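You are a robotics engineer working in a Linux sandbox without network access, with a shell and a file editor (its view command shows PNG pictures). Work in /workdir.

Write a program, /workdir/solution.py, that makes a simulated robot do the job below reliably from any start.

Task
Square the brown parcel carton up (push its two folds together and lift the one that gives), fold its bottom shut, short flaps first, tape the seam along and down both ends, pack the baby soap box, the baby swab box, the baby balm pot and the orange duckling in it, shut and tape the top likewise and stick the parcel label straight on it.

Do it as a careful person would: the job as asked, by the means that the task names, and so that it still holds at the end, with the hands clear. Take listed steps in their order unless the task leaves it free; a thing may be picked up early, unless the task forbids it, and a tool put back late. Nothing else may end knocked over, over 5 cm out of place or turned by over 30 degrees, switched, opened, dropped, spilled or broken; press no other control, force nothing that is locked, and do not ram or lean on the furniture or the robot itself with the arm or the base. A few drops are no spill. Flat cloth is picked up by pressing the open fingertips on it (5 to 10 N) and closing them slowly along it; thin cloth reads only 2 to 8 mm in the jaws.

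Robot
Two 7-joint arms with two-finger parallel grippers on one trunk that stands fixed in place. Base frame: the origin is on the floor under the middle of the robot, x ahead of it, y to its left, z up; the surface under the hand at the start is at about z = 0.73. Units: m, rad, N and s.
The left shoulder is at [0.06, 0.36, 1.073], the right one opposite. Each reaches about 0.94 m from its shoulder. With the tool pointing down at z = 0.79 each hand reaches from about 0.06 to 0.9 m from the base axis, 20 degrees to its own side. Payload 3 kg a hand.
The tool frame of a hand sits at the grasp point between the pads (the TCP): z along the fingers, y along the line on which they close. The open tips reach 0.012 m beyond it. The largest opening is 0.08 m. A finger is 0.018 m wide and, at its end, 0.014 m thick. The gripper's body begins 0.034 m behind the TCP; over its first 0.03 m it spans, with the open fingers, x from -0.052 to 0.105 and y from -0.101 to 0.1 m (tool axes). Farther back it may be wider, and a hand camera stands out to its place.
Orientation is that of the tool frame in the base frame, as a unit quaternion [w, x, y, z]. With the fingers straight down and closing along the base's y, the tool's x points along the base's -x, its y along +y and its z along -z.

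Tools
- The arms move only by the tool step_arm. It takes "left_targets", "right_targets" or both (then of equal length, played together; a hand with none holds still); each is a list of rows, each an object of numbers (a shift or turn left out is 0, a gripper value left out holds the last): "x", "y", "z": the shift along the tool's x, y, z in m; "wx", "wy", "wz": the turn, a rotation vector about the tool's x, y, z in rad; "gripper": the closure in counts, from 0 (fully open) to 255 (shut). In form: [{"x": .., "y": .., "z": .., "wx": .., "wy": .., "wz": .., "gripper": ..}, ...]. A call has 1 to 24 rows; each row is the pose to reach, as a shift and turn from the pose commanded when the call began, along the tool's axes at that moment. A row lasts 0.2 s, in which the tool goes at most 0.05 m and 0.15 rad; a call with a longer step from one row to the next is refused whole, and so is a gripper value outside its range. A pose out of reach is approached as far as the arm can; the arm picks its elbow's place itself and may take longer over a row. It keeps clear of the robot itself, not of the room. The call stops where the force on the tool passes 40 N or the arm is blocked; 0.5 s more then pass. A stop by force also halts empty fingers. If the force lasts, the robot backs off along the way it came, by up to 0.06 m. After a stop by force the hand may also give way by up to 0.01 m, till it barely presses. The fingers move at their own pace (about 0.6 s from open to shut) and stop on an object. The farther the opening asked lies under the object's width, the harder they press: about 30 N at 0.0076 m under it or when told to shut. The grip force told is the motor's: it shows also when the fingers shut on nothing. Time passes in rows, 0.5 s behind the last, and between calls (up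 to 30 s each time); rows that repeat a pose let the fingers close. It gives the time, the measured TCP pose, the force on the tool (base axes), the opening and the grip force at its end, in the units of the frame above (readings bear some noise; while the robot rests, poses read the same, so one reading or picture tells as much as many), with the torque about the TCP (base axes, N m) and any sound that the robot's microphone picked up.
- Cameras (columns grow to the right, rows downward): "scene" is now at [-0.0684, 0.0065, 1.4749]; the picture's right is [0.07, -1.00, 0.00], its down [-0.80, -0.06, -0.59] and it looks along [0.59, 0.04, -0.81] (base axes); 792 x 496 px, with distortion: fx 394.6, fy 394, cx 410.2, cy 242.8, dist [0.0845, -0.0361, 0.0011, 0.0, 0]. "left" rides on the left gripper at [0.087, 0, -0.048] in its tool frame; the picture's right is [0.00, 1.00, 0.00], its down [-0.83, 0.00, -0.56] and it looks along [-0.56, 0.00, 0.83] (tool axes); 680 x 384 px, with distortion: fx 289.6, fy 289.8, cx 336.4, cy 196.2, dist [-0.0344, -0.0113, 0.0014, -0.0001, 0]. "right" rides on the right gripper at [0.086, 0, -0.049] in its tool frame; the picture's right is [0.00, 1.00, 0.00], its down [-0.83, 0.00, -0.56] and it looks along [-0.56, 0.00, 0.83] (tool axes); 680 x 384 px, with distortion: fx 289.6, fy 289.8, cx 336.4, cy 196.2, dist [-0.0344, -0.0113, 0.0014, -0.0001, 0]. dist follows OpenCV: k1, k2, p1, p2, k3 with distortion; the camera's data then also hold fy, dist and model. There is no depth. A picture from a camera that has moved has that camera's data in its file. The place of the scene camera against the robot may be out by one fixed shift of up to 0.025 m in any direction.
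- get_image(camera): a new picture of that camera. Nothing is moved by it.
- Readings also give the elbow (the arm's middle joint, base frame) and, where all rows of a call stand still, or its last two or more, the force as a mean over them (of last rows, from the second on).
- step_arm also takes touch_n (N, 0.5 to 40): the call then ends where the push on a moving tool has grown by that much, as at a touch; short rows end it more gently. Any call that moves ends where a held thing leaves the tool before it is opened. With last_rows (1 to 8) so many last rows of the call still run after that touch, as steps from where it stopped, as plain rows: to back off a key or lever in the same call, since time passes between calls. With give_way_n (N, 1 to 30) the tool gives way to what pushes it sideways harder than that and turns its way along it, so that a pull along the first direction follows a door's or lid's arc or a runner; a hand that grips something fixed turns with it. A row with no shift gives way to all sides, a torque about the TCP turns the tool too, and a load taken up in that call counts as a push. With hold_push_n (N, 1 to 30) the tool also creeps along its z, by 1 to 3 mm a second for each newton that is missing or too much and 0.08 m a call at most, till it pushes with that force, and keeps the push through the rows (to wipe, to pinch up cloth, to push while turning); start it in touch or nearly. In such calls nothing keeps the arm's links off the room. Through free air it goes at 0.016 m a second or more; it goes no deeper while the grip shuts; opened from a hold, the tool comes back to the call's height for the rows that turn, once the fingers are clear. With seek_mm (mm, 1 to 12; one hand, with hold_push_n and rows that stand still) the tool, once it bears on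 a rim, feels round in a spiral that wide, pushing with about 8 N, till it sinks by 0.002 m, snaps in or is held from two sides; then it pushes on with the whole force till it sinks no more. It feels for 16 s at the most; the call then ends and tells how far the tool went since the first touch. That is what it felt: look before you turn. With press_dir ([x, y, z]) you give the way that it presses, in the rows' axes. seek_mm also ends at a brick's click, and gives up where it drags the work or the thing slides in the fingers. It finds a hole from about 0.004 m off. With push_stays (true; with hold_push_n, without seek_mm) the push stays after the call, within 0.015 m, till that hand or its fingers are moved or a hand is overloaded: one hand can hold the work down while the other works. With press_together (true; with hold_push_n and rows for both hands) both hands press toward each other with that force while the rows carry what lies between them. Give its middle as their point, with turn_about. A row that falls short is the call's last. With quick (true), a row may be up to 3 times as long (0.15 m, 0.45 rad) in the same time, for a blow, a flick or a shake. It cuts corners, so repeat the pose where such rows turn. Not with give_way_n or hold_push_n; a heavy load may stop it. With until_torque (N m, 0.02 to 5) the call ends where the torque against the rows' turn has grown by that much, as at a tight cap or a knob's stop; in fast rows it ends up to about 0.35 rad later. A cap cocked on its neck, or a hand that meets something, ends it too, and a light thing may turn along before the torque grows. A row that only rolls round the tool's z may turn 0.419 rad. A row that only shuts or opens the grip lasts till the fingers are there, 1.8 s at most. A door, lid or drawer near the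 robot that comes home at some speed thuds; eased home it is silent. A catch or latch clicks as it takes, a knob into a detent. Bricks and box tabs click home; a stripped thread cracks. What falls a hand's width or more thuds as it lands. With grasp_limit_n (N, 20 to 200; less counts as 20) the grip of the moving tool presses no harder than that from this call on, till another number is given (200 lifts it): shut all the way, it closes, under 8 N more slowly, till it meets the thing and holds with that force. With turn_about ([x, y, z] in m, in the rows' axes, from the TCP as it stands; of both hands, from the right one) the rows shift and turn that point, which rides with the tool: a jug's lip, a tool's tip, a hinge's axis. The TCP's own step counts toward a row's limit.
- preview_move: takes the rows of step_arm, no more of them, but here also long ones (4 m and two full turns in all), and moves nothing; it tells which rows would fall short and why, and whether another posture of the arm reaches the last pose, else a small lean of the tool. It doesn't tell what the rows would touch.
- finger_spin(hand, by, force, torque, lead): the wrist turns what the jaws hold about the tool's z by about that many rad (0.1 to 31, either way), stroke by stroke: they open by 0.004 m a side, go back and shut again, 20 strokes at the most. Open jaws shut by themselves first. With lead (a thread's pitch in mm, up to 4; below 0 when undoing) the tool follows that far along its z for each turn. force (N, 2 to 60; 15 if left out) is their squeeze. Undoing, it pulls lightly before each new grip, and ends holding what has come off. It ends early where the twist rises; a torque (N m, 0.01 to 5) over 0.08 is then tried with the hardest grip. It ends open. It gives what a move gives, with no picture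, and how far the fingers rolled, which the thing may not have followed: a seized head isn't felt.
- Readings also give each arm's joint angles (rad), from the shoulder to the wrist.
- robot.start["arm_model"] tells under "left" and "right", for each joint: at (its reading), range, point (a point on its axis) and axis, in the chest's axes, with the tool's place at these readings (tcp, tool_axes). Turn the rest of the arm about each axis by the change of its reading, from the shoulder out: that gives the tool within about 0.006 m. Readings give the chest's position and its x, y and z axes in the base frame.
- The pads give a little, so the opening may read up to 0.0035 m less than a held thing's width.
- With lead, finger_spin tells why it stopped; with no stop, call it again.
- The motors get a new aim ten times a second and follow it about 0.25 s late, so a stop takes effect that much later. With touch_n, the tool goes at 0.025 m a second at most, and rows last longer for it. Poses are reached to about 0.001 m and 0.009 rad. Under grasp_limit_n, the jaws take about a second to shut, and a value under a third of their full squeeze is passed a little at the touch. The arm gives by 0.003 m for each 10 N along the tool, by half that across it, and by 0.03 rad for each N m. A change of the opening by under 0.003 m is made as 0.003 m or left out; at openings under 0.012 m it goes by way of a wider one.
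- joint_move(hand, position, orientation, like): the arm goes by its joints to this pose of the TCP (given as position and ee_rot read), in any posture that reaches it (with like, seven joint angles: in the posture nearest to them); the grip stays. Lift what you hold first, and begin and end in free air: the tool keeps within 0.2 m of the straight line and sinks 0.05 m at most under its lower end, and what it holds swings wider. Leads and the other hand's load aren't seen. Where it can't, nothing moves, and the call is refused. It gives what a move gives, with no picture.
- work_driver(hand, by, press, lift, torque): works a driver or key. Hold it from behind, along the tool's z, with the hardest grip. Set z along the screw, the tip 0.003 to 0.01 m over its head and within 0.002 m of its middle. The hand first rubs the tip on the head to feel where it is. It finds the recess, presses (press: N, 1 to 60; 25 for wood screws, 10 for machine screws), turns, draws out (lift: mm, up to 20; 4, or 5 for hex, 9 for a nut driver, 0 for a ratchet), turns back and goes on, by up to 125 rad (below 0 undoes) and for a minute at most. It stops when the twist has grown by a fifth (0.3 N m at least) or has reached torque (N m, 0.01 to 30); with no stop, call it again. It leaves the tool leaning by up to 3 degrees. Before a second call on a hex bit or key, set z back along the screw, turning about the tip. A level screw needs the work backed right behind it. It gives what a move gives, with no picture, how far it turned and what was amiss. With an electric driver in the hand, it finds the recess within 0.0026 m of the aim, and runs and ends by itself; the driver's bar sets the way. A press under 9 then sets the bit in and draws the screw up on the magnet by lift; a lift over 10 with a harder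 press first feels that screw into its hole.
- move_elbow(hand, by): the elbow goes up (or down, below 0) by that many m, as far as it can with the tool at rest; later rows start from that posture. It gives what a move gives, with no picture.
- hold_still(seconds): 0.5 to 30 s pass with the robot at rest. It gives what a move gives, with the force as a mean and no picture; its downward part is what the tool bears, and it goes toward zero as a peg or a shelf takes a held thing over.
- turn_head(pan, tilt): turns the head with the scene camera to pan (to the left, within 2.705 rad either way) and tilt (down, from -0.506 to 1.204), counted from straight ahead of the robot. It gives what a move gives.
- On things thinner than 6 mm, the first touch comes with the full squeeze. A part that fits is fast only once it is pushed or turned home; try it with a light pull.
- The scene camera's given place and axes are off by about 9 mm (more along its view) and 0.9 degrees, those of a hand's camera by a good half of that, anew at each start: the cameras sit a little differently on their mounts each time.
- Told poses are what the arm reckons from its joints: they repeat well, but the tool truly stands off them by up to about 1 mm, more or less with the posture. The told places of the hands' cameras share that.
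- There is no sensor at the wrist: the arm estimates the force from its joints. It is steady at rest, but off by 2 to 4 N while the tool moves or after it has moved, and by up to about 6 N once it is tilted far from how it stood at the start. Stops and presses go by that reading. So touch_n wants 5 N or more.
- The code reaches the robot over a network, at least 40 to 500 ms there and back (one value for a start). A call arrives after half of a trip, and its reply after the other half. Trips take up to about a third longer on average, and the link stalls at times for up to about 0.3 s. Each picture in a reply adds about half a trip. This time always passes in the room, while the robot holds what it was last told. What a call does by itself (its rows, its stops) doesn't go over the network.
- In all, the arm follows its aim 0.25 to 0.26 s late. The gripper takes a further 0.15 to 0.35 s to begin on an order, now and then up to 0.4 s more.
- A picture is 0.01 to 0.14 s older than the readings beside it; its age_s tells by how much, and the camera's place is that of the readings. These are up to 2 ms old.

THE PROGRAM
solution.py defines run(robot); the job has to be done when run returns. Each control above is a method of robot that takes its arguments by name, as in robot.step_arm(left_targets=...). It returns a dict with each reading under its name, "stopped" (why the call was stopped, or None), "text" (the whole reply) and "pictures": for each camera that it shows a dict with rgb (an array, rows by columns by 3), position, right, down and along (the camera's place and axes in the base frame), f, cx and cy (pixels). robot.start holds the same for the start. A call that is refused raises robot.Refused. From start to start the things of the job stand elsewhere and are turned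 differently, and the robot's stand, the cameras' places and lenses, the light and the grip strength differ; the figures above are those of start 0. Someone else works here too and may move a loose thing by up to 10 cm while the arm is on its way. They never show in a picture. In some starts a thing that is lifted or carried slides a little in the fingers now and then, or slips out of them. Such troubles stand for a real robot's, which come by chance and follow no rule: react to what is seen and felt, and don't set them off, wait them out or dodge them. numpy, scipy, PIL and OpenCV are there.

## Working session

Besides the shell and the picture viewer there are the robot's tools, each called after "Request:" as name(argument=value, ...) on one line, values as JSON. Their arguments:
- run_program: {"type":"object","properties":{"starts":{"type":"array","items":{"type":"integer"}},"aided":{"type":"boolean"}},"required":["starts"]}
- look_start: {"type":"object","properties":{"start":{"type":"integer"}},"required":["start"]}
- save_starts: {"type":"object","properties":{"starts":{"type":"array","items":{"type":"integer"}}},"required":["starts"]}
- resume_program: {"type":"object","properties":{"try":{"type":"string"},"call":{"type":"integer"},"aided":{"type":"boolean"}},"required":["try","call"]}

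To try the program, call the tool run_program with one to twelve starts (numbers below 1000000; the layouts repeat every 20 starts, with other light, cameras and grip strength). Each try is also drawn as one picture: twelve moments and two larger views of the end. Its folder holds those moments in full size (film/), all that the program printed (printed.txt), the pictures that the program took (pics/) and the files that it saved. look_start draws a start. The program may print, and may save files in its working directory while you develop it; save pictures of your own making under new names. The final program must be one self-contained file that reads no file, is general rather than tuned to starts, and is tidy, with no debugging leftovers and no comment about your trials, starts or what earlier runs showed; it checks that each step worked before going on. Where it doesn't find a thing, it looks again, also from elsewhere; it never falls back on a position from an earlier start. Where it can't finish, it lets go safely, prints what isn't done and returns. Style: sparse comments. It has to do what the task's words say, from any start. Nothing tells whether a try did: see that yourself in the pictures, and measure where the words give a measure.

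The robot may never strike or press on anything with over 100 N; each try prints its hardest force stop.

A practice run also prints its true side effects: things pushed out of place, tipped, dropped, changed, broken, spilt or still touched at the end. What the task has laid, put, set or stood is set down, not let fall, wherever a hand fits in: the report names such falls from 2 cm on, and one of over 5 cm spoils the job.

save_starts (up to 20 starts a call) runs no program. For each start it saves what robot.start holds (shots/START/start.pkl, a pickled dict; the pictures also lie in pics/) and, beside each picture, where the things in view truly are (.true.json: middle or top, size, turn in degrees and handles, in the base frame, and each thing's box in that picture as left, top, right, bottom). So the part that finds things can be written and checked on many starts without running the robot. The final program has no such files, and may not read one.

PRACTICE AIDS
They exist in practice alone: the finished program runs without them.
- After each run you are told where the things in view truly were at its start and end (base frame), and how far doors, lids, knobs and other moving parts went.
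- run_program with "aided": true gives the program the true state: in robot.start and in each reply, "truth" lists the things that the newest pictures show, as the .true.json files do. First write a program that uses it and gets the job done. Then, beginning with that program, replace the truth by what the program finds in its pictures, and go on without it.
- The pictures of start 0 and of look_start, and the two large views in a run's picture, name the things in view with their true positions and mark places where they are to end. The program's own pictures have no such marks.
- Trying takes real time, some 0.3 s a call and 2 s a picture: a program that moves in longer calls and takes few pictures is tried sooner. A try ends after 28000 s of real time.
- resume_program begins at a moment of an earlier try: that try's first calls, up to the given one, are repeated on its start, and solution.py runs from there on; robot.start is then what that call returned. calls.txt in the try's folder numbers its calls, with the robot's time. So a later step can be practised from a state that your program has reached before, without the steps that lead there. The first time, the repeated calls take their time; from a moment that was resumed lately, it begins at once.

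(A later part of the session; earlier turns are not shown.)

View /tmp/a.png

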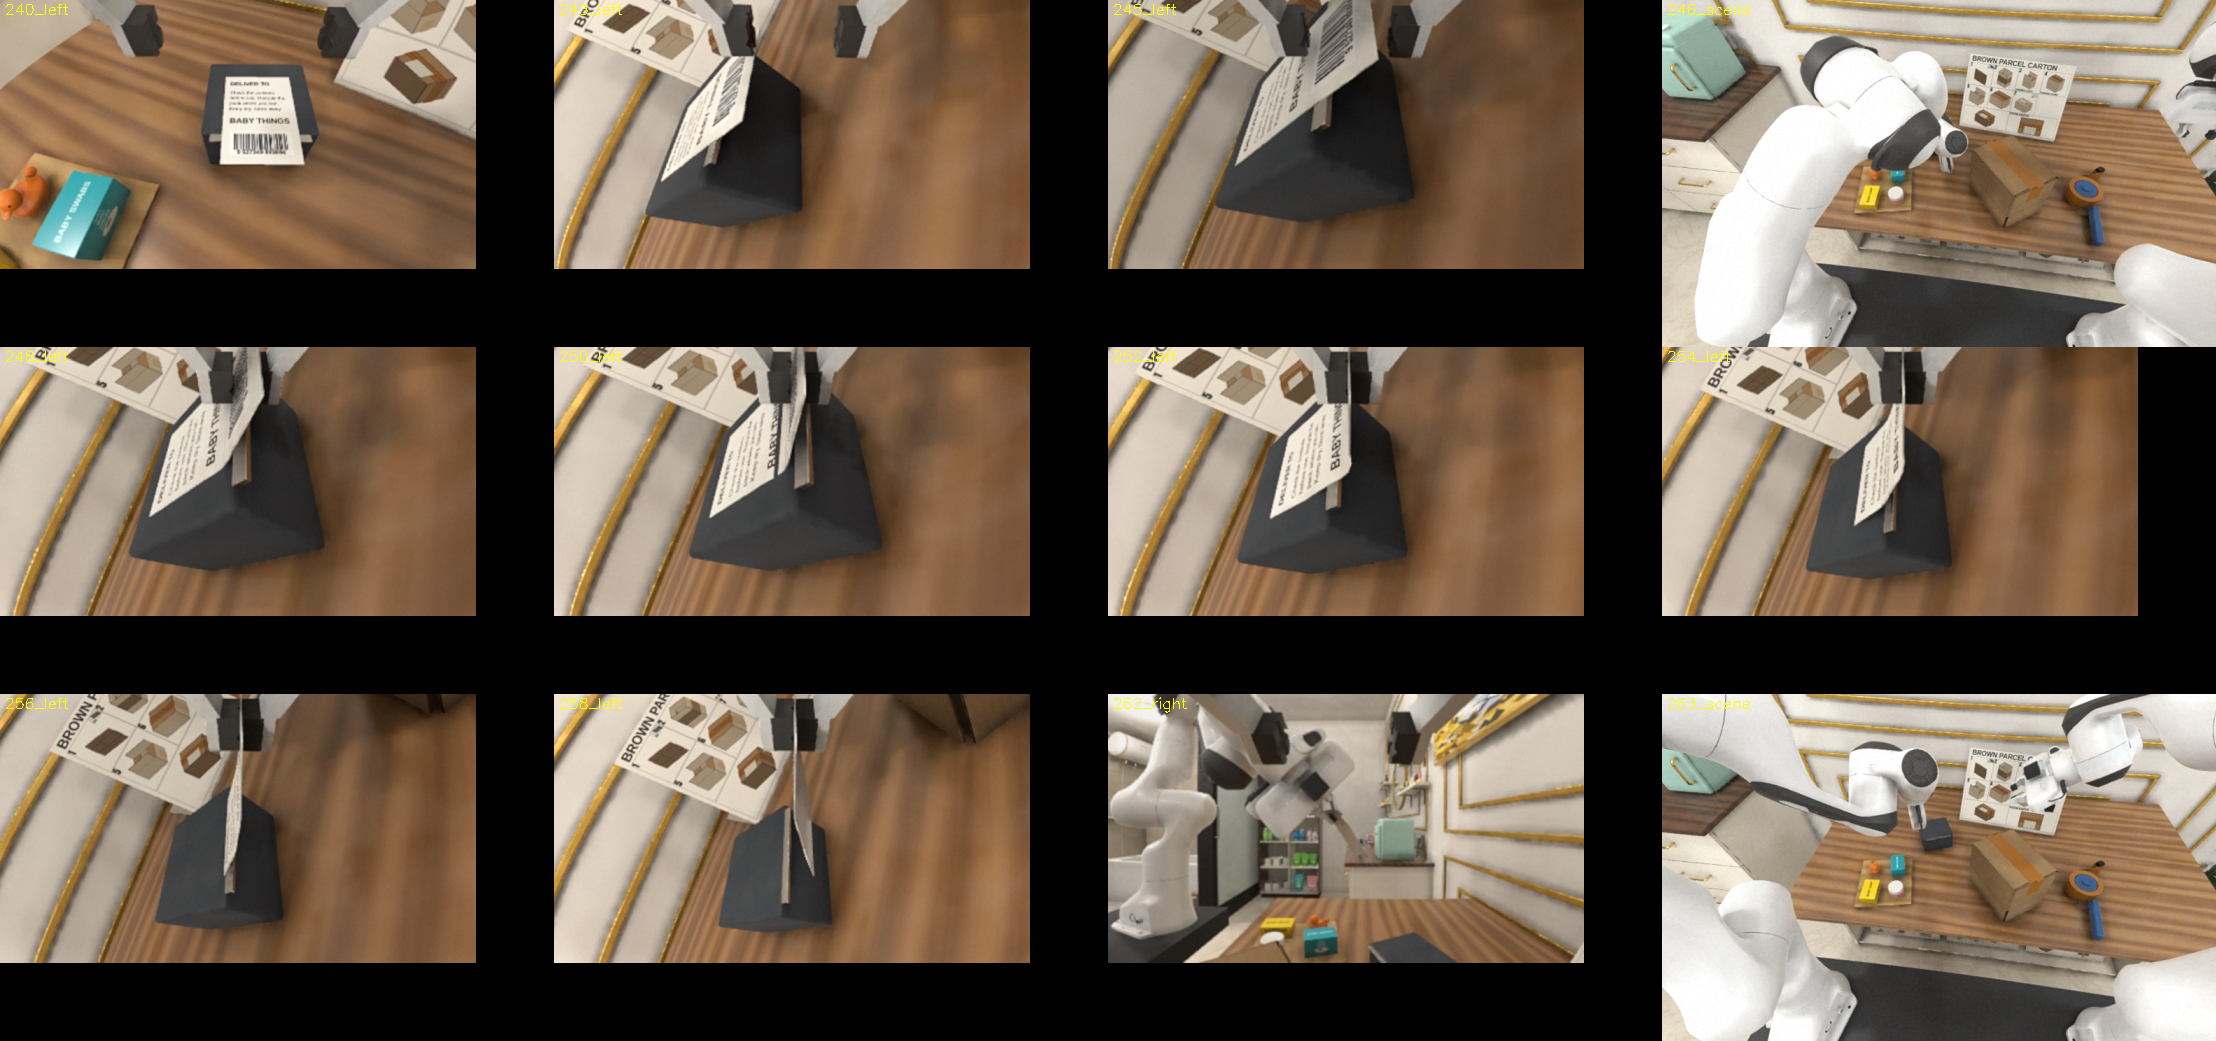

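```bash
cd /workdir; ls; ls dev; cat dev/base1.py
```

```text
dev
pics
runs
shots
solution.py
start0
base0.py
base1.py
cl.py
crop.sh
e1.py
e10.py
e11.py
e12.py
e13.py
e14.py
e15.py
e16.py
e17.py
e18.py
e19.py
e2.py
e20.py
e21.py
e22.py
e23.py
e24.py
e25.py
e26.py
e27.py
e28.py
e29.py
e3.py
e30.py
e31.py
e32.py
e33.py
e34.py
e4.py
e5.py
e6.py
e7.py
e8.py
e9.py
fl.py
gun.py
handm.py
kin.py
lay.py
m.sh
mont.py
sq.py
tr.py
vz.py
import time
import numpy as np
import cv2
from scipy.spatial.transform import Rotation as Rot, Slerp
np.set_printoptions(precision=4, suppress=True, linewidth=200)
D = np.pi / 180
def V(*a): return np.array(a, float)
X, Y, Z = np.eye(3)
def unit(v):
    v = np.asarray(v, float); return v / np.linalg.norm(v)
def q2R(q): return Rot.from_quat([q[1], q[2], q[3], q[0]]).as_matrix()
def R2q(R):
    x, y, z, w = Rot.from_matrix(R).as_quat(); return [float(w), float(x), float(y), float(z)]
def rot(axis, a): return Rot.from_rotvec(unit(axis) * a).as_matrix()
def frame(z, x):
    z = unit(z); x = unit(np.asarray(x, float) - z * np.dot(x, z)); return np.column_stack([x, np.cross(z, x), z])
def down(yaw): return rot([0, 0, 1], yaw) @ np.diag([-1., 1, -1])
def campose(eye, target, up=(0,0,1)):
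    a = unit(np.asarray(target)-eye)
    d = unit(np.asarray(up,float) - a*np.dot(up,a))
    r = np.cross(d, a)
    C = np.column_stack([r,d,a])
    Ct = np.column_stack([[0,1,0],unit([-0.83,0,-0.56]),unit([-0.56,0,0.83])])
    R = C@Ct.T
    return np.asarray(eye)-R@V(0.087,0,-0.048), R

class Bot:
    def __init__(s, robot):
        s.r = robot; s.last = robot.start
        if 'left_position' not in s.last: s.last = robot.hold_still(seconds=0.5)
        s.cmd = {h: s.pose(h) for h in ('left', 'right')}
        s.T = {}
        s.note(robot.start)
    def note(s, r):
        for t in r.get('truth', []): s.T[t['name'].replace('brown parcel carton', 'c')] = t
    def pose(s, h): return np.array(s.last[h + '_position']), q2R(s.last[h + '_ee_rot'])
    def pic(s, cam):
        r = s.r.get_image(camera=cam); s.note(r); return r['pictures'][cam]
    def wait(s, t):
        s.last = s.r.hold_still(seconds=t); s.note(s.last)
    def jm(s, h, p, R, like=None):
        kw = dict(like=list(like)) if like is not None else {}
        s.last = s.r.joint_move(hand=h, position=[float(x) for x in p], orientation=R2q(R), **kw)
        s.cmd[h] = (np.array(p, float), R)
        return s.last
    def move(s, h, p=None, R=None, grip=None, **kw):
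        p0, R0 = s.cmd[h]
        return s.path({h: [(p0 if p is None else p, R0 if R is None else R)]}, {h: grip}, **kw)
    def grip(s, h, g, n=1, **kw):
        s.last = s.r.step_arm(**{h + '_targets': [{'gripper': g}] * n}, **kw); s.note(s.last); return s.last
    def path(s, ways, grip={}, v=0.04, w=0.14, **kw):
        hs = list(ways); rows = {h: [] for h in hs}; prev = dict(s.cmd)
        for k in range(len(ways[hs[0]])):
            d = {h: (np.asarray(ways[h][k][0]) - prev[h][0], Rot.from_matrix(prev[h][1].T @ ways[h][k][1]).as_rotvec()) for h in hs}
            n = int(max(1, *[np.ceil(max(np.linalg.norm(a) / v, np.linalg.norm(b) / w) - 1e-6) for a, b in d.values()]))
            for h in hs:
                rows[h] += [(prev[h][0] + d[h][0] * i / n, prev[h][1] @ Rot.from_rotvec(d[h][1] * i / n).as_matrix()) for i in range(1, n + 1)]
                prev[h] = rows[h][-1]
        for a in range(0, len(rows[hs[0]]), 24):
            args = {}
            for h in hs:
                p0, R0 = s.cmd[h]; out = []
                for p, R in rows[h][a:a + 24]:
                    r = dict(zip(('x', 'y', 'z', 'wx', 'wy', 'wz'), map(float, np.r_[R0.T @ (p - p0), Rot.from_matrix(R0.T @ R).as_rotvec()])))
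                    if grip.get(h) is not None: r['gripper'] = grip[h]
                    out.append(r)
                args[h + '_targets'] = out
            s.last = s.r.step_arm(**args, **kw); s.note(s.last)
            for h in hs:
                s.cmd[h] = s.pose(h) if s.last['stopped'] or 'hold_push_n' in kw else rows[h][a:a + 24][-1]
                e = np.linalg.norm(s.pose(h)[0] - s.cmd[h][0])
                if e > 0.005 + 0.0005 * np.linalg.norm(s.last[h + "_wrist_force"]):
                    print('  !short', h, round(e, 3), s.last[h + '_joint angles'], s.extra())
                    if np.linalg.norm(s.last[h + '_wrist_force']) < 7: s.cmd[h] = s.pose(h)
            if s.last['stopped']:
                print('  stop:', s.last['stopped'][:70]); break
            if 'out of reach' in s.last['text']:
                for h in hs: s.cmd[h] = s.pose(h)
                break
        return s.last
    def extra(s):
        return [l for l in s.last['text'].split('\n') if not l.startswith(('left_','right_','chest','head','time_s','left joints allow','right joints allow','stops so far'))]
    def show(s, tag='', full=False):
        r = s.last; T = {t['name'].replace('brown parcel carton', 'c'): t for t in r.get('truth', [])}
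        ang = {''.join(w[0] + (w[1] if w in ('back', 'bottom') else '') for w in n.split()[1:]): t['now'] for n, t in sorted(T.items()) if 'now' in t}
        if 'baw' in ang: ang['lw'] = 180 - ang.pop('baw')
        ang = ' '.join('%s=%.1f' % (k, v) for k, v in ang.items() if full or abs(v) > 1)
        c = T.get('c')
        print(tag, 't=%.0f' % r['time_s'], ang, (c['centre'], c['yaw'], c['tilt']) if c else '', 'L', r['left_wrist_force'], 'R', r['right_wrist_force'])
        if [l for l in s.extra() if not l.startswith('stopped')]: print('    ', s.extra())
    def ang(s, n):
        T = {t['name'].replace('brown parcel carton', 'c'): t for t in s.last.get('truth', [])}
        if n == 'wall':
            return T['c left wall']['now'] if 'c left wall' in T else 180 - T['c back wall']['now']
        return T['c ' + n]['now']
```

```bash
cd /workdir/dev; for f in sq.py fl.py gun.py tr.py cl.py; do echo "#### $f"; cat $f; done
```

```text
#### sq.py
def cen(b,pr=True):
    b.pic('scene'); b.wait(0.5)
    T={t['name'].replace('brown parcel carton','c'):t for t in b.last['truth']}
    if pr: print({k[2:]:(v['centre'],v.get('now')) for k,v in T.items() if k=='c' or k.endswith('wall')}, T.get('c',{}).get('yaw'),T.get('c',{}).get('tilt'))
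    return T
def square(b,x0,y,dy=0.06):
    xf=x0+0.36
    RL=down(0); RR=down(0)@rot(Y,-8*D)
    b.path({'left':[(V(x0-0.03,y,0.9),RL)],'right':[(V(xf+0.02,y,0.9),RR)]},{'left':255,'right':255})
    b.pic('scene')
    zl=0.7428; zr=0.7445
    b.path({'left':[(V(x0-0.025,y,zl),RL),(V(x0-0.012,y,zl),RL)],'right':[(V(xf+0.025,y,zr),RR),(V(xf+0.012,y,zr),RR)]},v=0.03)
    b.path({'right':[(V(xf-0.001,y,zr),RR)],'left':[(V(x0+0.001,y,zl),RL)]},v=0.003); b.show('sq')
    def at(a,sq):
        a=a*D
        return V(xf+0.009-sq-0.15*(1-np.cos(a)),y,zr+0.15*(np.sin(a)-np.sin(2*D))-0.008*np.sin(a)),RR
    b.path({'right':[at(a,0.010) for a in (5,10,15)]},v=0.004); b.show('a15')
    y+=dy
    b.path({'right':[at(15,0.008)],'left':[(V(x0-0.001,y,zl),RL)]},v=0.01)
    b.path({'right':[at(30,0.002)],'left':[(V(x0-0.008,y,zl),RL)]},v=0.005)
    b.path({'right':[at(a,0.001) for a in range(35,51,5)]},v=0.01); b.show(50)
    b.path({'right':[at(a,-0.002) for a in range(40,9,-10)]},v=0.01)
    b.path({'right':[(b.cmd['right'][0]+V(0.02,0,0.0),RR),(b.cmd['right'][0]+V(0.02,0,0.1),RR),(V(0.55,y-0.25,1.0),down(0))],
            'left':[(V(x0-0.02,y,zl),RL),(V(x0-0.03,y,0.9),RL),(V(0.45,0.3,1.05),down(0))]},{'left':255})
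    b.move('right',None,down(90*D),grip=0)
def RX(a): return rot(X,a*D)@down(180*D)
def standup(b,r=0.05,H=0.085):
    T=cen(b); c=V(*T['c back wall']['centre'])
    edge=V(c[0]-0.105+r,c[1]-0.1305,0.73); a=45; R=RX(a); zt=R[:,2]; up=-R[:,1]
    L=edge+V(0,0.021,0.018); p=L+0.04*up-0.012*zt
    b.path({'right':[(p+V(0,-0.06,0.1),R),(p+V(0,-0.05,0),R),(p,R)]})
    b.move('right',p+V(0,-0.014,0.02),grip=128,v=0.005)
    b.move('right',p+V(0,-0.028,0.05),grip=255,v=0.005); b.show('pinch'); print(b.last['right_opening'])
    b.move('right',p+V(0,-0.028,0.25),v=0.02)
    Dp=V(0.56,0.0,0.73+H+0.243)
    def at(th):
        u=rot(Z,-th*D)@X; return Dp+r*u,down((180-th)*D)
    RL=down(-90*D)@rot(Y,-45*D)
    post=Dp+V(-0.12,0.0035+0.014,-0.068)
    b.path({'right':[at(15)],'left':[(post+V(0,0.05,0),RL)]},v=0.02,w=0.07);  print(b.last['right_opening'])
    b.move('left',post,v=0.01)
    for t0,t1 in ((20,60),(65,90),(95,120),(125,135),(140,145)):
        b.path({'right':[at(t) for t in range(t0,t1+1,5)]},w=0.09); b.show(t1); print(b.last['right_opening'],b.last['right_wrist_torque'])
    cen(b); b.wait(3)
    b.path({'right':[at(t) for t in range(140,74,-5)]},w=0.09); b.show('back')
    b.move('left',V(0.45,0.3,1.05),down(0)); cen(b)
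    q=V(0.55-0.105+r,-0.12+0.075,Dp[2])
    b.move('right',q,down(180*D)); b.move('right',q-V(0,0,H-0.01),v=0.02); b.move('right',q-V(0,0,H+0.02),v=0.005,touch_n=5); b.show('down'); print(b.pose('right')[0])
    b.grip('right',0,3); b.move('right',q+V(0,0,0.0)); b.move('right',q+V(0,-0.35,0.0)); cen(b); b.show('free',True)
#### fl.py
def cpose(b):
    T=cen(b,False); c=T['c']; Q=rot(Z,c['yaw']*D)
    W=[V(*T['c '+n+' wall']['centre']) for n in ('left','right') if 'c '+n+' wall' in T]
    return (np.mean(W,0) if len(W)==2 else None),c
def shorts(b,C,Q,lean=22):
    def tip(s,a,r=0.048,up=0,out=0):
        a=a*D; n=s*Q[:,0]
        R=frame(-Z*np.cos(lean*D)-n*np.sin(lean*D),Q[:,1]*np.sign(-Q[0,1]))
        yin=R[:,1]*np.sign(-R[:,1]@n)
        c=C+n*(0.1065-r*np.sin(a)+0.002*np.cos(a)+out)+Z*(-0.004+r*np.cos(a)+0.002*np.sin(a)+up)
        return c-yin*0.052-R[:,2]*0.012,R
    sl=np.sign(Q[1,0]); H=(('left',sl),('right',-sl))
    b.path({h:[tip(s,0,up=0.09,out=0.02),tip(s,0,out=0.015)] for h,s in H},{'left':0,'right':0}); b.pic('scene')
    for A in ((0,15,30,45),(60,75,90),(100,110)):
        b.path({h:[tip(s,a) for a in A] for h,s in H},v=0.008); b.show(A[-1])
    b.path({h:[tip(s,90),tip(s,60),tip(s,40,up=0.01),tip(s,0,up=0.09,out=0.1)] for h,s in H},v=0.02); b.pic('scene'); b.wait(0.5); b.show('up')
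def cp(b):
    b.pic('scene'); b.wait(0.5)
    t=truth(b,'inside'); return V(*t['top'][:2],0.9185),t['yaw']
#### gun.py
GRIP=V(-0.181,0.033,0); GT=10*D
RGT=np.diag([-1.,1,-1])@rot(Y,-GT)
def gunpose(roller, tilt, yaw=0):
    h=V(-np.sin(tilt),0,np.cos(tilt)); zg=-Y; xg=-h
    Rg=rot(Z,yaw)@np.column_stack([xg,np.cross(zg,xg),zg])
    return np.asarray(roller)+Rg@GRIP, Rg@RGT
def truth(b,name):
    l=[t for t in b.last['truth'] if t['name'].endswith(name)]
    return l[0] if l else None
def putgun(b):
    c=V(0.467,-0.401,0.759); Rg=rot(Z,-7*D); roller=c+Rg@V(0.141,-0.05,0)
    p=roller+Rg@GRIP; R=Rg@RGT
    b.move('right',p+V(0,0,0.2),R,v=0.02,w=0.1); b.move('right',p+V(0,0,0.002),v=0.02); b.grip('right',100,2); b.move('right',p+V(0,0,0.2))
def look(b,h,eye,tg):
    p,R=campose(eye,tg); b.move(h,p,R); b.pic(h)
#### tr.py
MIR={'left':1,'right':-1}
def split(h,R,p):
    z=R[:,2]; ax=np.cross(-Z,z); lean=ax*(np.arccos(np.clip(-z[2],-1,1))/max(np.linalg.norm(ax),1e-9))
    x=-(Rot.from_rotvec(-lean).as_matrix()@R)[:,0]; yaw=np.arctan2(x[1],x[0])
    s=MIR[h]; mid=s*(-45*D-np.arctan2(0.36-s*p[1],p[0]-0.06))
    return mid+(yaw-mid+np.pi)%(2*np.pi)-np.pi,lean
def swing(b,h,p,R,n=6):
    p0,R0=b.cmd[h]; y0,l0=split(h,R0,p0); y1,l1=split(h,R,p)
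    return [(p0+(p-p0)*f,Rot.from_rotvec(l0+(l1-l0)*f).as_matrix()@down(y0+(y1-y0)*f)) for f in np.linspace(0,1,n+1)[1:]]
def go(b,grip={},**to):
    return b.path({h:swing(b,h,*t) for h,t in to.items()},grip)
#### cl.py
def clamp(P,az,th,beta,s,gap,half=0.0785):
    n=s*rot(Z,az*D)@X
    up=rot(s*n,th*D)@Z; be=beta*D
    R=frame(-n*np.cos(be)-up*np.sin(be),n*np.sin(be)-up*np.cos(be))
    return P+n*(half+gap+0.012*np.cos(be)+0.009*abs(np.sin(be))),R
def both(P,az,th,be,gap,up=0): return {h:clamp(P+up*Z,az,th,be,s,gap) for h,s in MIR.items()}
def two(b,L,tag='',grip={},**kw):
    b.path({h:[w[h] for w in L] for h in MIR},grip,**kw)
    c=truth(b,'inside'); cc=truth(b,'carton')
    if tag!='': print(tag,c and c['top'],cc and (cc['yaw'],cc['tilt']),b.last['left_wrist_force'],b.last['right_wrist_force'],np.round(b.last['left_joint angles'],1),np.round(b.last['right_joint angles'],1),b.extra())
def cxy(b):
    b.pic('scene'); b.wait(0.5); c=truth(b,'carton'); W=truth(b,'inside')
    return (V(*W['top'][:2],0) if W else None),c
def goy(b,h,p,yaw,al=0,grip=None):
    y0,a0=b.ya
    p0=b.cmd[h][0]
    b.path({h:[(p0+(p-p0)*f,down((y0+(yaw-y0)*f)*D)@rot(Y,(a0+(al-a0)*f)*D)) for f in np.linspace(0,1,7)[1:]]},{h:grip}); b.ya=(yaw,al)
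```

```bash
cd /workdir/dev; for f in e12.py e17.py e19.py e20.py e32.py e33.py e34.py; do echo "#### $f"; cat $f; done
```

```text
#### e12.py
def run(robot):
    b = Bot(robot); C=V(0.552,-0.030,0.9165); Q=rot(Z,-90*D)
    RA=down(0)@rot(Y,12*D)
    def A(z,dx=-0.006,R=RA): return C+V(dx,0,z)-R[:,2]*0.012,R
    def P(a,back=0,r=0.058,io=18*D):
        a=a*D; rh=V(np.sin(a),0,np.cos(a))
        R=frame(Y*np.cos(io)-rh*np.sin(io),-rh)
        return C+V(-0.0765,-0.096-back,0)+r*rh,R
    b.path({'right':[(V(0.5,-0.3,1.05),down(90*D)),P(0,0.06),P(0,0.03)]},{'right':160}); b.pic('scene'); b.pic('right')
    b.path({'right':[P(0)]},v=0.01); b.grip('right',255,2); b.show('pinch'); print(b.last['right_opening'])
    for a in ((5,10),(15,20),(25,30),(35,40),(45,50)):
        b.path({'right':[P(x) for x in a]},w=0.06); b.show(a[-1]); print(b.last['right_opening'],b.last['right_wrist_torque'])
    b.pic('scene'); b.pic('right')
    b.path({'left':[A(0.04,0.008),A(0.09,0.015)]},v=0.02); b.show('A out')
    b.path({'right':[P(x) for x in (55,60,65,70)]},w=0.06); b.show(70); print(b.last['right_opening'],b.last['right_wrist_torque'])
    R0=down(0)
    b.path({'left':[A(0.06,-0.036,R0),A(0.018,-0.036,R0)]},v=0.015); b.show('A on')
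    b.grip('right',225,2); b.path({'right':[P(70,0.04)]},v=0.01); b.show('B out')
    b.path({'left':[A(0.004,-0.033,R0)]},v=0.005); b.show('A down')
    for z in (0.001,-0.002):
        b.path({'left':[A(z,-0.033,R0)]},v=0.005); b.show(z)
    RB=frame(V(0,np.sin(70*D),-np.cos(70*D)),-Z)
    def B(a,r=0.06,out=0,back=0):
        a=a*D
        return C+V(0.076-r*np.sin(a)+0.016*np.cos(a)+out,-0.085-back,r*np.cos(a)+0.006*np.sin(a))-RB[:,2]*0.012,RB
    b.path({'right':[P(70,0.06),B(0,out=0.02,back=0.06),B(0,out=0.015)]},{'right':255}); b.pic('scene'); b.pic('right')
    for a in ((0,10,20),(30,40),(50,60),(70,80,90)):
        b.path({'right':[B(x) for x in a]},v=0.008); b.show(a[-1])
    b.pic('scene'); b.pic('right'); b.pic('left')
#### e17.py
def run(robot):
    global RGT
    b = Bot(robot); C,az=cp(b); az+=180; Q=rot(Z,az*D)
    def A(z,x): return C+Q@V(x,0,z+0.012),down(az*D)
    b.path({'left':[A(0.02,-0.03),A(0.06,-0.03),A(0.06,-0.075)]},{'left':60},v=0.01); C,az=cp(b); az+=180; Q=rot(Z,az*D); print(C,az)
    b.path({'left':[A(0.05,-0.075),A(-0.008,-0.075)]},v=0.008); b.show('A'); C,az=cp(b); az+=180; Q=rot(Z,az*D); print(C,az)
    c=V(0.467,-0.401,0.759); Rg=rot(Z,-7*D); roller=c+Rg@V(0.141,-0.05,0)
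    RGT=down(0)@rot(Y,-5*D)
    p=roller+Rg@GRIP; R=Rg@RGT
    b.move('right',p+V(0,0,0.12),R,grip=100)
    b.move('right',p,R,v=0.03)
    b.grip('right',255,2); print(b.last['right_opening'],b.last['right_grip_force'])
    b.move('right',p+V(0,0,0.10),R,v=0.02)
    def G(x,z,t=0,y=0): return gunpose(C+Q@V(x,y,z),t*D,az*D)
    b.path({'right':[G(0.17,0.0,-10,-0.15),G(0.17,0.0,0)]},v=0.03,w=0.1); b.pic('scene'); b.pic('left'); b.wait(0.5)
    g=truth(b,'gun'); print(g,b.last['right_joint angles'],b.last['left_joint angles'])
#### e19.py
def sag(b):
    b.pic('scene'); b.pic('right'); b.wait(0.5); g=truth(b,'gun'); p,R=b.pose('right')
    d=(V(*g['handles'][0])-V(*g['centre']))@R
    return np.arctan2(-d[2],d[0])
def run(robot):
    global RGT
    b = Bot(robot); C=V(0.474,-0.122,0.9185); az=36; Q=rot(Z,az*D)
    s=sag(b); print('sag',s/D); RGT=down(0)@rot(Y,-s)
    def G(x,z,t=0,y=0): return gunpose(C+Q@V(x,y,z),t*D,az*D)
    def F(): return V(*b.last['right_wrist_force'])@Q
    def sh(t): 
        c=truth(b,'inside')
        print(np.round(t,4),F().round(1),(V(*b.last['right_wrist_torque'])@Q)[1].round(2),b.last['right_opening'],b.extra(), c and (c['top'][:2],c['yaw']))
    b.move('left',b.cmd['left'][0]-V(0,0,0.003))
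    b.move('right',*G(0.14,-0.02,-10),v=0.02)
    b.move('right',*G(0.135,-0.048,-25),v=0.02); b.wait(0.5); sh(0)
    for x in (0.124,0.118,0.112,0.108):
        b.move('right',*G(x,-0.048,-25),v=0.005); sh(x)
    for z in (-0.03,-0.006):
        b.move('right',*G(0.108,z,-25),v=0.005); sh(z)
    for x,z,t in ((0.110,0.004,-20),(0.109,0.011,-10),(0.104,0.013,5),(0.096,0.013,15),(0.08,0.013,18)):
        b.move('right',*G(x,z,t),v=0.005); sh((x,z))
    p,R=b.cmd['left']
    b.move('left',p+V(0,0,0.02),v=0.005); sh(1)
    RS=Q@frame(V(0,-np.sin(30*D),-np.cos(30*D)),Y)
    def S(z): return C+Q@V(0.0,0.062,z+0.005)-RS[:,2]*0.012,RS
    b.path({'left':[(p+Q@V(0,0.1,0.08),R),S(0.06),S(0.005)]},{'left':0}); b.path({'left':[S(-0.008)]},v=0.005); sh(2); print(b.last['left_joint angles'],b.last['left_wrist_force'])
    z=0.013
    for x in (0.06,0.03,0,-0.03,-0.06,-0.085,-0.10):
        z+=np.clip((F()[2]-9)*0.0003,-0.002,0.002)
        b.move('right',*G(x,z,15),v=0.005); sh((x,z))
    z0=z+9*0.00045
    for ph,t,d in ((0,18,4),(20,28,4),(40,42,4),(60,55,5),(80,58,6),(90,58,8)):
        r=0.0135-d/1000
        x=-0.1075-r*np.sin(ph*D); z=z0-0.0135+r*np.cos(ph*D)-0.003*ph/90
        b.move('right',*G(x,z,t),v=0.003,w=0.06); sh((ph,x,z))
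    for z in (-0.015,-0.03,-0.048):
        b.move('right',*G(x,z,58),v=0.005); sh((x,z))
    print(b.last['right_joint angles'])
    for x,z,t in ((-0.125,-0.05,58),(-0.135,-0.05,45),(-0.145,-0.05,30),(-0.16,-0.04,15),(-0.17,0.03,10)):
        b.move('right',*G(x,z,t),v=0.005,w=0.06); sh((x,z))
    p,R=b.cmd['left']
    b.move('left',p+V(0,0,0.02),v=0.005); b.move('left',p+Q@V(0,0.15,0.15))
    b.move('right',*G(0,0.1,10,-0.2))
    putgun(b); b.move('left',V(0.45,0.3,1.1),down(0)); b.pic('scene'); b.wait(0.5); b.show('end',True)
    b.move('left',*campose(C+Q@V(0.2,0.15,0.15),C+Q@V(0.1,0,-0.02))); b.pic('left')
    b.move('left',V(0.45,0.3,1.1),down(0))
#### e20.py
def run(robot):
    global RGT
    b = Bot(robot); C=V(0.474,-0.122,0.9185); az=36; Q=rot(Z,az*D)
    RGT=down(0)@rot(Y,-19.19*D)
    def G(x,z,t=0,y=0): return gunpose(C+Q@V(x,y,z),t*D,az*D)
    b.cmd['right']=G(-0.085,0.012,15)
    def F(): return V(*b.last['right_wrist_force'])@Q
    def sh(t): 
        print(np.round(t,4),F().round(1),(V(*b.last['right_wrist_torque'])@Q)[1].round(2),b.last['right_opening'],b.extra())
    for x,z,t in ((-0.1,0.012,15),(-0.108,0.011,18),(-0.114,0.010,20),(-0.120,0.008,25),(-0.131,0.001,35),(-0.132,-0.018,55),(-0.126,-0.018,55),(-0.122,-0.018,55),(-0.120,-0.022,55),(-0.119,-0.028,55),(-0.118,-0.036,55),(-0.118,-0.044,55),(-0.118,-0.054,55),(-0.13,-0.054,55),(-0.145,-0.05,45),(-0.155,-0.04,30),(-0.16,0,15),(-0.17,0.04,10)):
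        b.move('right',*G(x,z,t),v=0.004,w=0.06); sh((x,z,t))
    p,R=b.cmd['left']
    b.move('left',p+V(0,0,0.02),v=0.005); b.move('left',p+Q@V(0,0.15,0.15))
    b.move('right',*G(0,0.1,10,-0.2))
    putgun(b); b.move('left',V(0.45,0.3,1.1),down(0)); b.pic('scene'); b.wait(0.5); b.show('end',True)
    b.move('right',V(0.45,-0.5,1.1),down(0)); b.pic('scene')
    b.move('left',V(0.45,0.3,1.1),down(0))
#### e32.py
def run(robot):
    b = Bot(robot); C=V(0.474,-0.122,0.895); az=126; be=65
    go(b,{'left':0,'right':0},**both(C,az,0,be,0.02,0.08)); b.pic('scene')
    two(b,[both(C,az,0,be,0.015)]); two(b,[both(C,az,0,be,0.0)],'in',v=0.005)
    two(b,[both(C,a,0,be,0.0) for a in range(120,89,-6)],'turned',w=0.07)
    E=V(0.474,-0.06,0.895); two(b,[both(E,90,0,be,0.0)],'moved',v=0.01)
    two(b,[both(E,90,0,be,0.03)]); P,c=cxy(b); print(P)
    C=V(P[0],-0.06,0.832); B=12; az=90; g=-0.005
    two(b,[both(E,90,0,B,0.025,0.02),both(C,90,0,B,0.015)],'ready')
    two(b,[both(C,az,0,B,0.002)],v=0.01); two(b,[both(C,az,0,B,g)],'clamp',v=0.003)
    P=V(0.48,-0.06,0.92)
    two(b,[both(P,az,0,B,g)],'up',v=0.015)
    two(b,[both(P,90,t,B-2*B*t/180,g) for t in range(15,181,15)],180,v=0.02,w=0.1); b.pic('scene')
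    E=V(0.48,-0.06,0.8165)
    two(b,[both(E,90,180,-B,g,0.015)],v=0.02); two(b,[both(E,90,180,-B,g,-0.004)],'down',v=0.003,touch_n=5); print(b.pose('left')[0])
    two(b,[both(E,90,180,-B,0.02,0.003),both(E,90,180,-B,0.04,0.2)],v=0.02)
    two(b,[both(E,90,t,60-72*t/180,0.04,0.2) for t in range(150,-1,-30)],'back',{'left':255,'right':255}); b.pic('scene'); b.wait(0.5); b.show('free',True)
    H=V(0.48,-0.06,0.8435)
    def tip(a,r=0.058,up=0,inn=0):
        out={}
        for h,s in MIR.items():
            n=s*Y; R=frame(-n*0.5-Z*0.866,n); t=a*D
            c=H+n*(0.0765+r*np.sin(t)-(0.002+inn)*np.cos(t))+Z*(r*np.cos(t)+(0.002+inn)*np.sin(t)+up)
            out[h]=(c-R[:,0]*0.009-R[:,2]*0.012,R)
        return out
    two(b,[tip(0,up=0.05,inn=0.02),tip(0,inn=0.02)],'in'); b.pic('scene')
    for A in ((0,10),(20,30),(40,50),(60,)):
        two(b,[tip(a,inn=0.01*max(0,1-a/30)) for a in A],v=0.008); b.show(A[-1])
    b.pic('scene')
    two(b,[tip(40),tip(20,inn=0.005),tip(20,up=0.08)],v=0.02); b.pic('scene'); b.wait(0.5); b.show('rest',True)
    go(b,left=(V(0.45,0.3,1.05),down(0)),right=(V(0.45,-0.45,1.05),down(0))); b.pic('scene'); b.wait(0.5); b.show('end',True)
#### e33.py
def run(robot):
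    b = Bot(robot); b.pic('scene'); b.wait(0.5)
    T={n:truth(b,n) for n in ('soap box','swab box','balm pot','duckling')}
    H=V(0.482,-0.06,0.8435)
    def tip(a,r=0.058,up=0,inn=0):
        out={}
        for h,s in MIR.items():
            n=s*Y; R=frame(-n*0.5-Z*0.866,n); t=a*D
            c=H+n*(0.0765+r*np.sin(t)-(0.002+inn)*np.cos(t))+Z*(r*np.cos(t)+(0.002+inn)*np.sin(t)+up)
            out[h]=(c-R[:,0]*0.009-R[:,2]*0.012,R)
        return out
    go(b,{'left':255,'right':255},**tip(25,up=0.06,inn=0.02))
    two(b,[tip(a) for a in (25,40,55,70,82)],v=0.012); b.show(82)
    two(b,[tip(55),tip(35,inn=0.005),tip(20,up=0.08)],v=0.02); b.pic('scene'); b.wait(0.5); b.show('rest',True)
    go(b,left=(V(0.45,0.3,1.05),down(0)),right=(V(0.45,-0.45,1.05),down(0))); b.ya=(0,0)
    for n,turn,side,v,off,base,al in (('soap box',0,1,0.026,0.005,0.735,30),('swab box',90,-1,0.033,0.01,0.735,30),('balm pot',0,1,0.03,0,0.767,28),('duckling',0,-1,0.04,0,0.777,28)):
        t=T[n]; c=V(*t['centre']); yaw=(t['yaw']+turn+180)%180-180+ (0)
        if n=='balm pot': yaw=-135
        hh=t['size'][2]; top=c[2]+hh/2; dz=0.006 if n=='duckling' else 0.002
        R=down(yaw*D)@rot(Y,20*D)
        p=V(c[0],c[1],top-dz)-off*down(yaw*D)[:,0]
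        if n=='duckling': p+=0.011*rot(Z,t['yaw']*D)@X
        goy(b,'left',p+0.12*Z,yaw,20,0); b.move('left',p+0.03*Z); b.pic('left'); b.move('left',p,v=0.005,touch_n=6)
        b.grip('left',255,1,grasp_limit_n=20); print(n,yaw,b.last['left_opening'],b.last['left_grip_force'],b.last['left_joint angles'])
        b.move('left',V(c[0],c[1],0.97))
        q=V(H[0],H[1]+side*v,0)
        goy(b,'left',q+Z*0.96,-90*side,al); b.pic('left')
        zt=base+hh-dz+0.004
        for z in (0.88,0.85,0.82,0.80,zt):
            if z>=zt: b.move('left',q+Z*z,v=0.01); b.show(z)
        print(b.last['left_joint angles'],truth(b,n)); b.pic('scene')
        w=b.last['left_opening']
        b.grip('left',int(max(0,255*(1-(w+0.012)/0.08))),2); b.move('left',q+Z*0.96,v=0.02); b.pic('left'); b.wait(0.5); print(truth(b,n))
    goy(b,'left',V(0.45,0.3,1.05),0); b.pic('scene')
#### e34.py
def run(robot):
    b = Bot(robot); b.pic('scene'); b.wait(0.5)
    t=truth(b,'label'); print(t); az=t['yaw']+90; u=rot(Z,az*D)@X; c=V(*t['centre']); end=c-0.057*u
    def LR(g,u=u): 
        z=u*np.cos(g*D)-Z*np.sin(g*D); return frame(z,np.cross(Z,u))
    go(b,{'left':0},left=(c+V(-0.05,0,0.12),down((az)*D))); b.pic('left')
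    def view():
        go(b,right=(b.cmd['left'][0]+V(0.03,-0.3,0.02),frame(V(0,np.cos(35*D),-np.sin(35*D)),-Z))); b.pic('right')
    R=LR(45); p=end+0.012*u
    go(b,{'left':130},left=(p-0.04*u+0.08*Z,R)); b.move('left',p-0.045*u); b.pic('left')
    b.move('left',p,v=0.01); b.pic('left'); b.pic('scene')
    b.grip('left',255,2); print(b.last['left_opening'],b.last['left_grip_force'],b.last['left_joint angles']); b.pic('left')
    for k in (0.01,0.03,0.06,0.09,0.12):
        b.move('left',p-k*u*0.7+k*Z*0.7,v=0.006); print(k,b.last['left_wrist_force'],b.extra(),truth(b,'label')); b.pic('left')
    b.move('left',V(0.55,0.2,1.05)); view(); b.pic('scene'); b.wait(0.5); print(truth(b,'label'))
```

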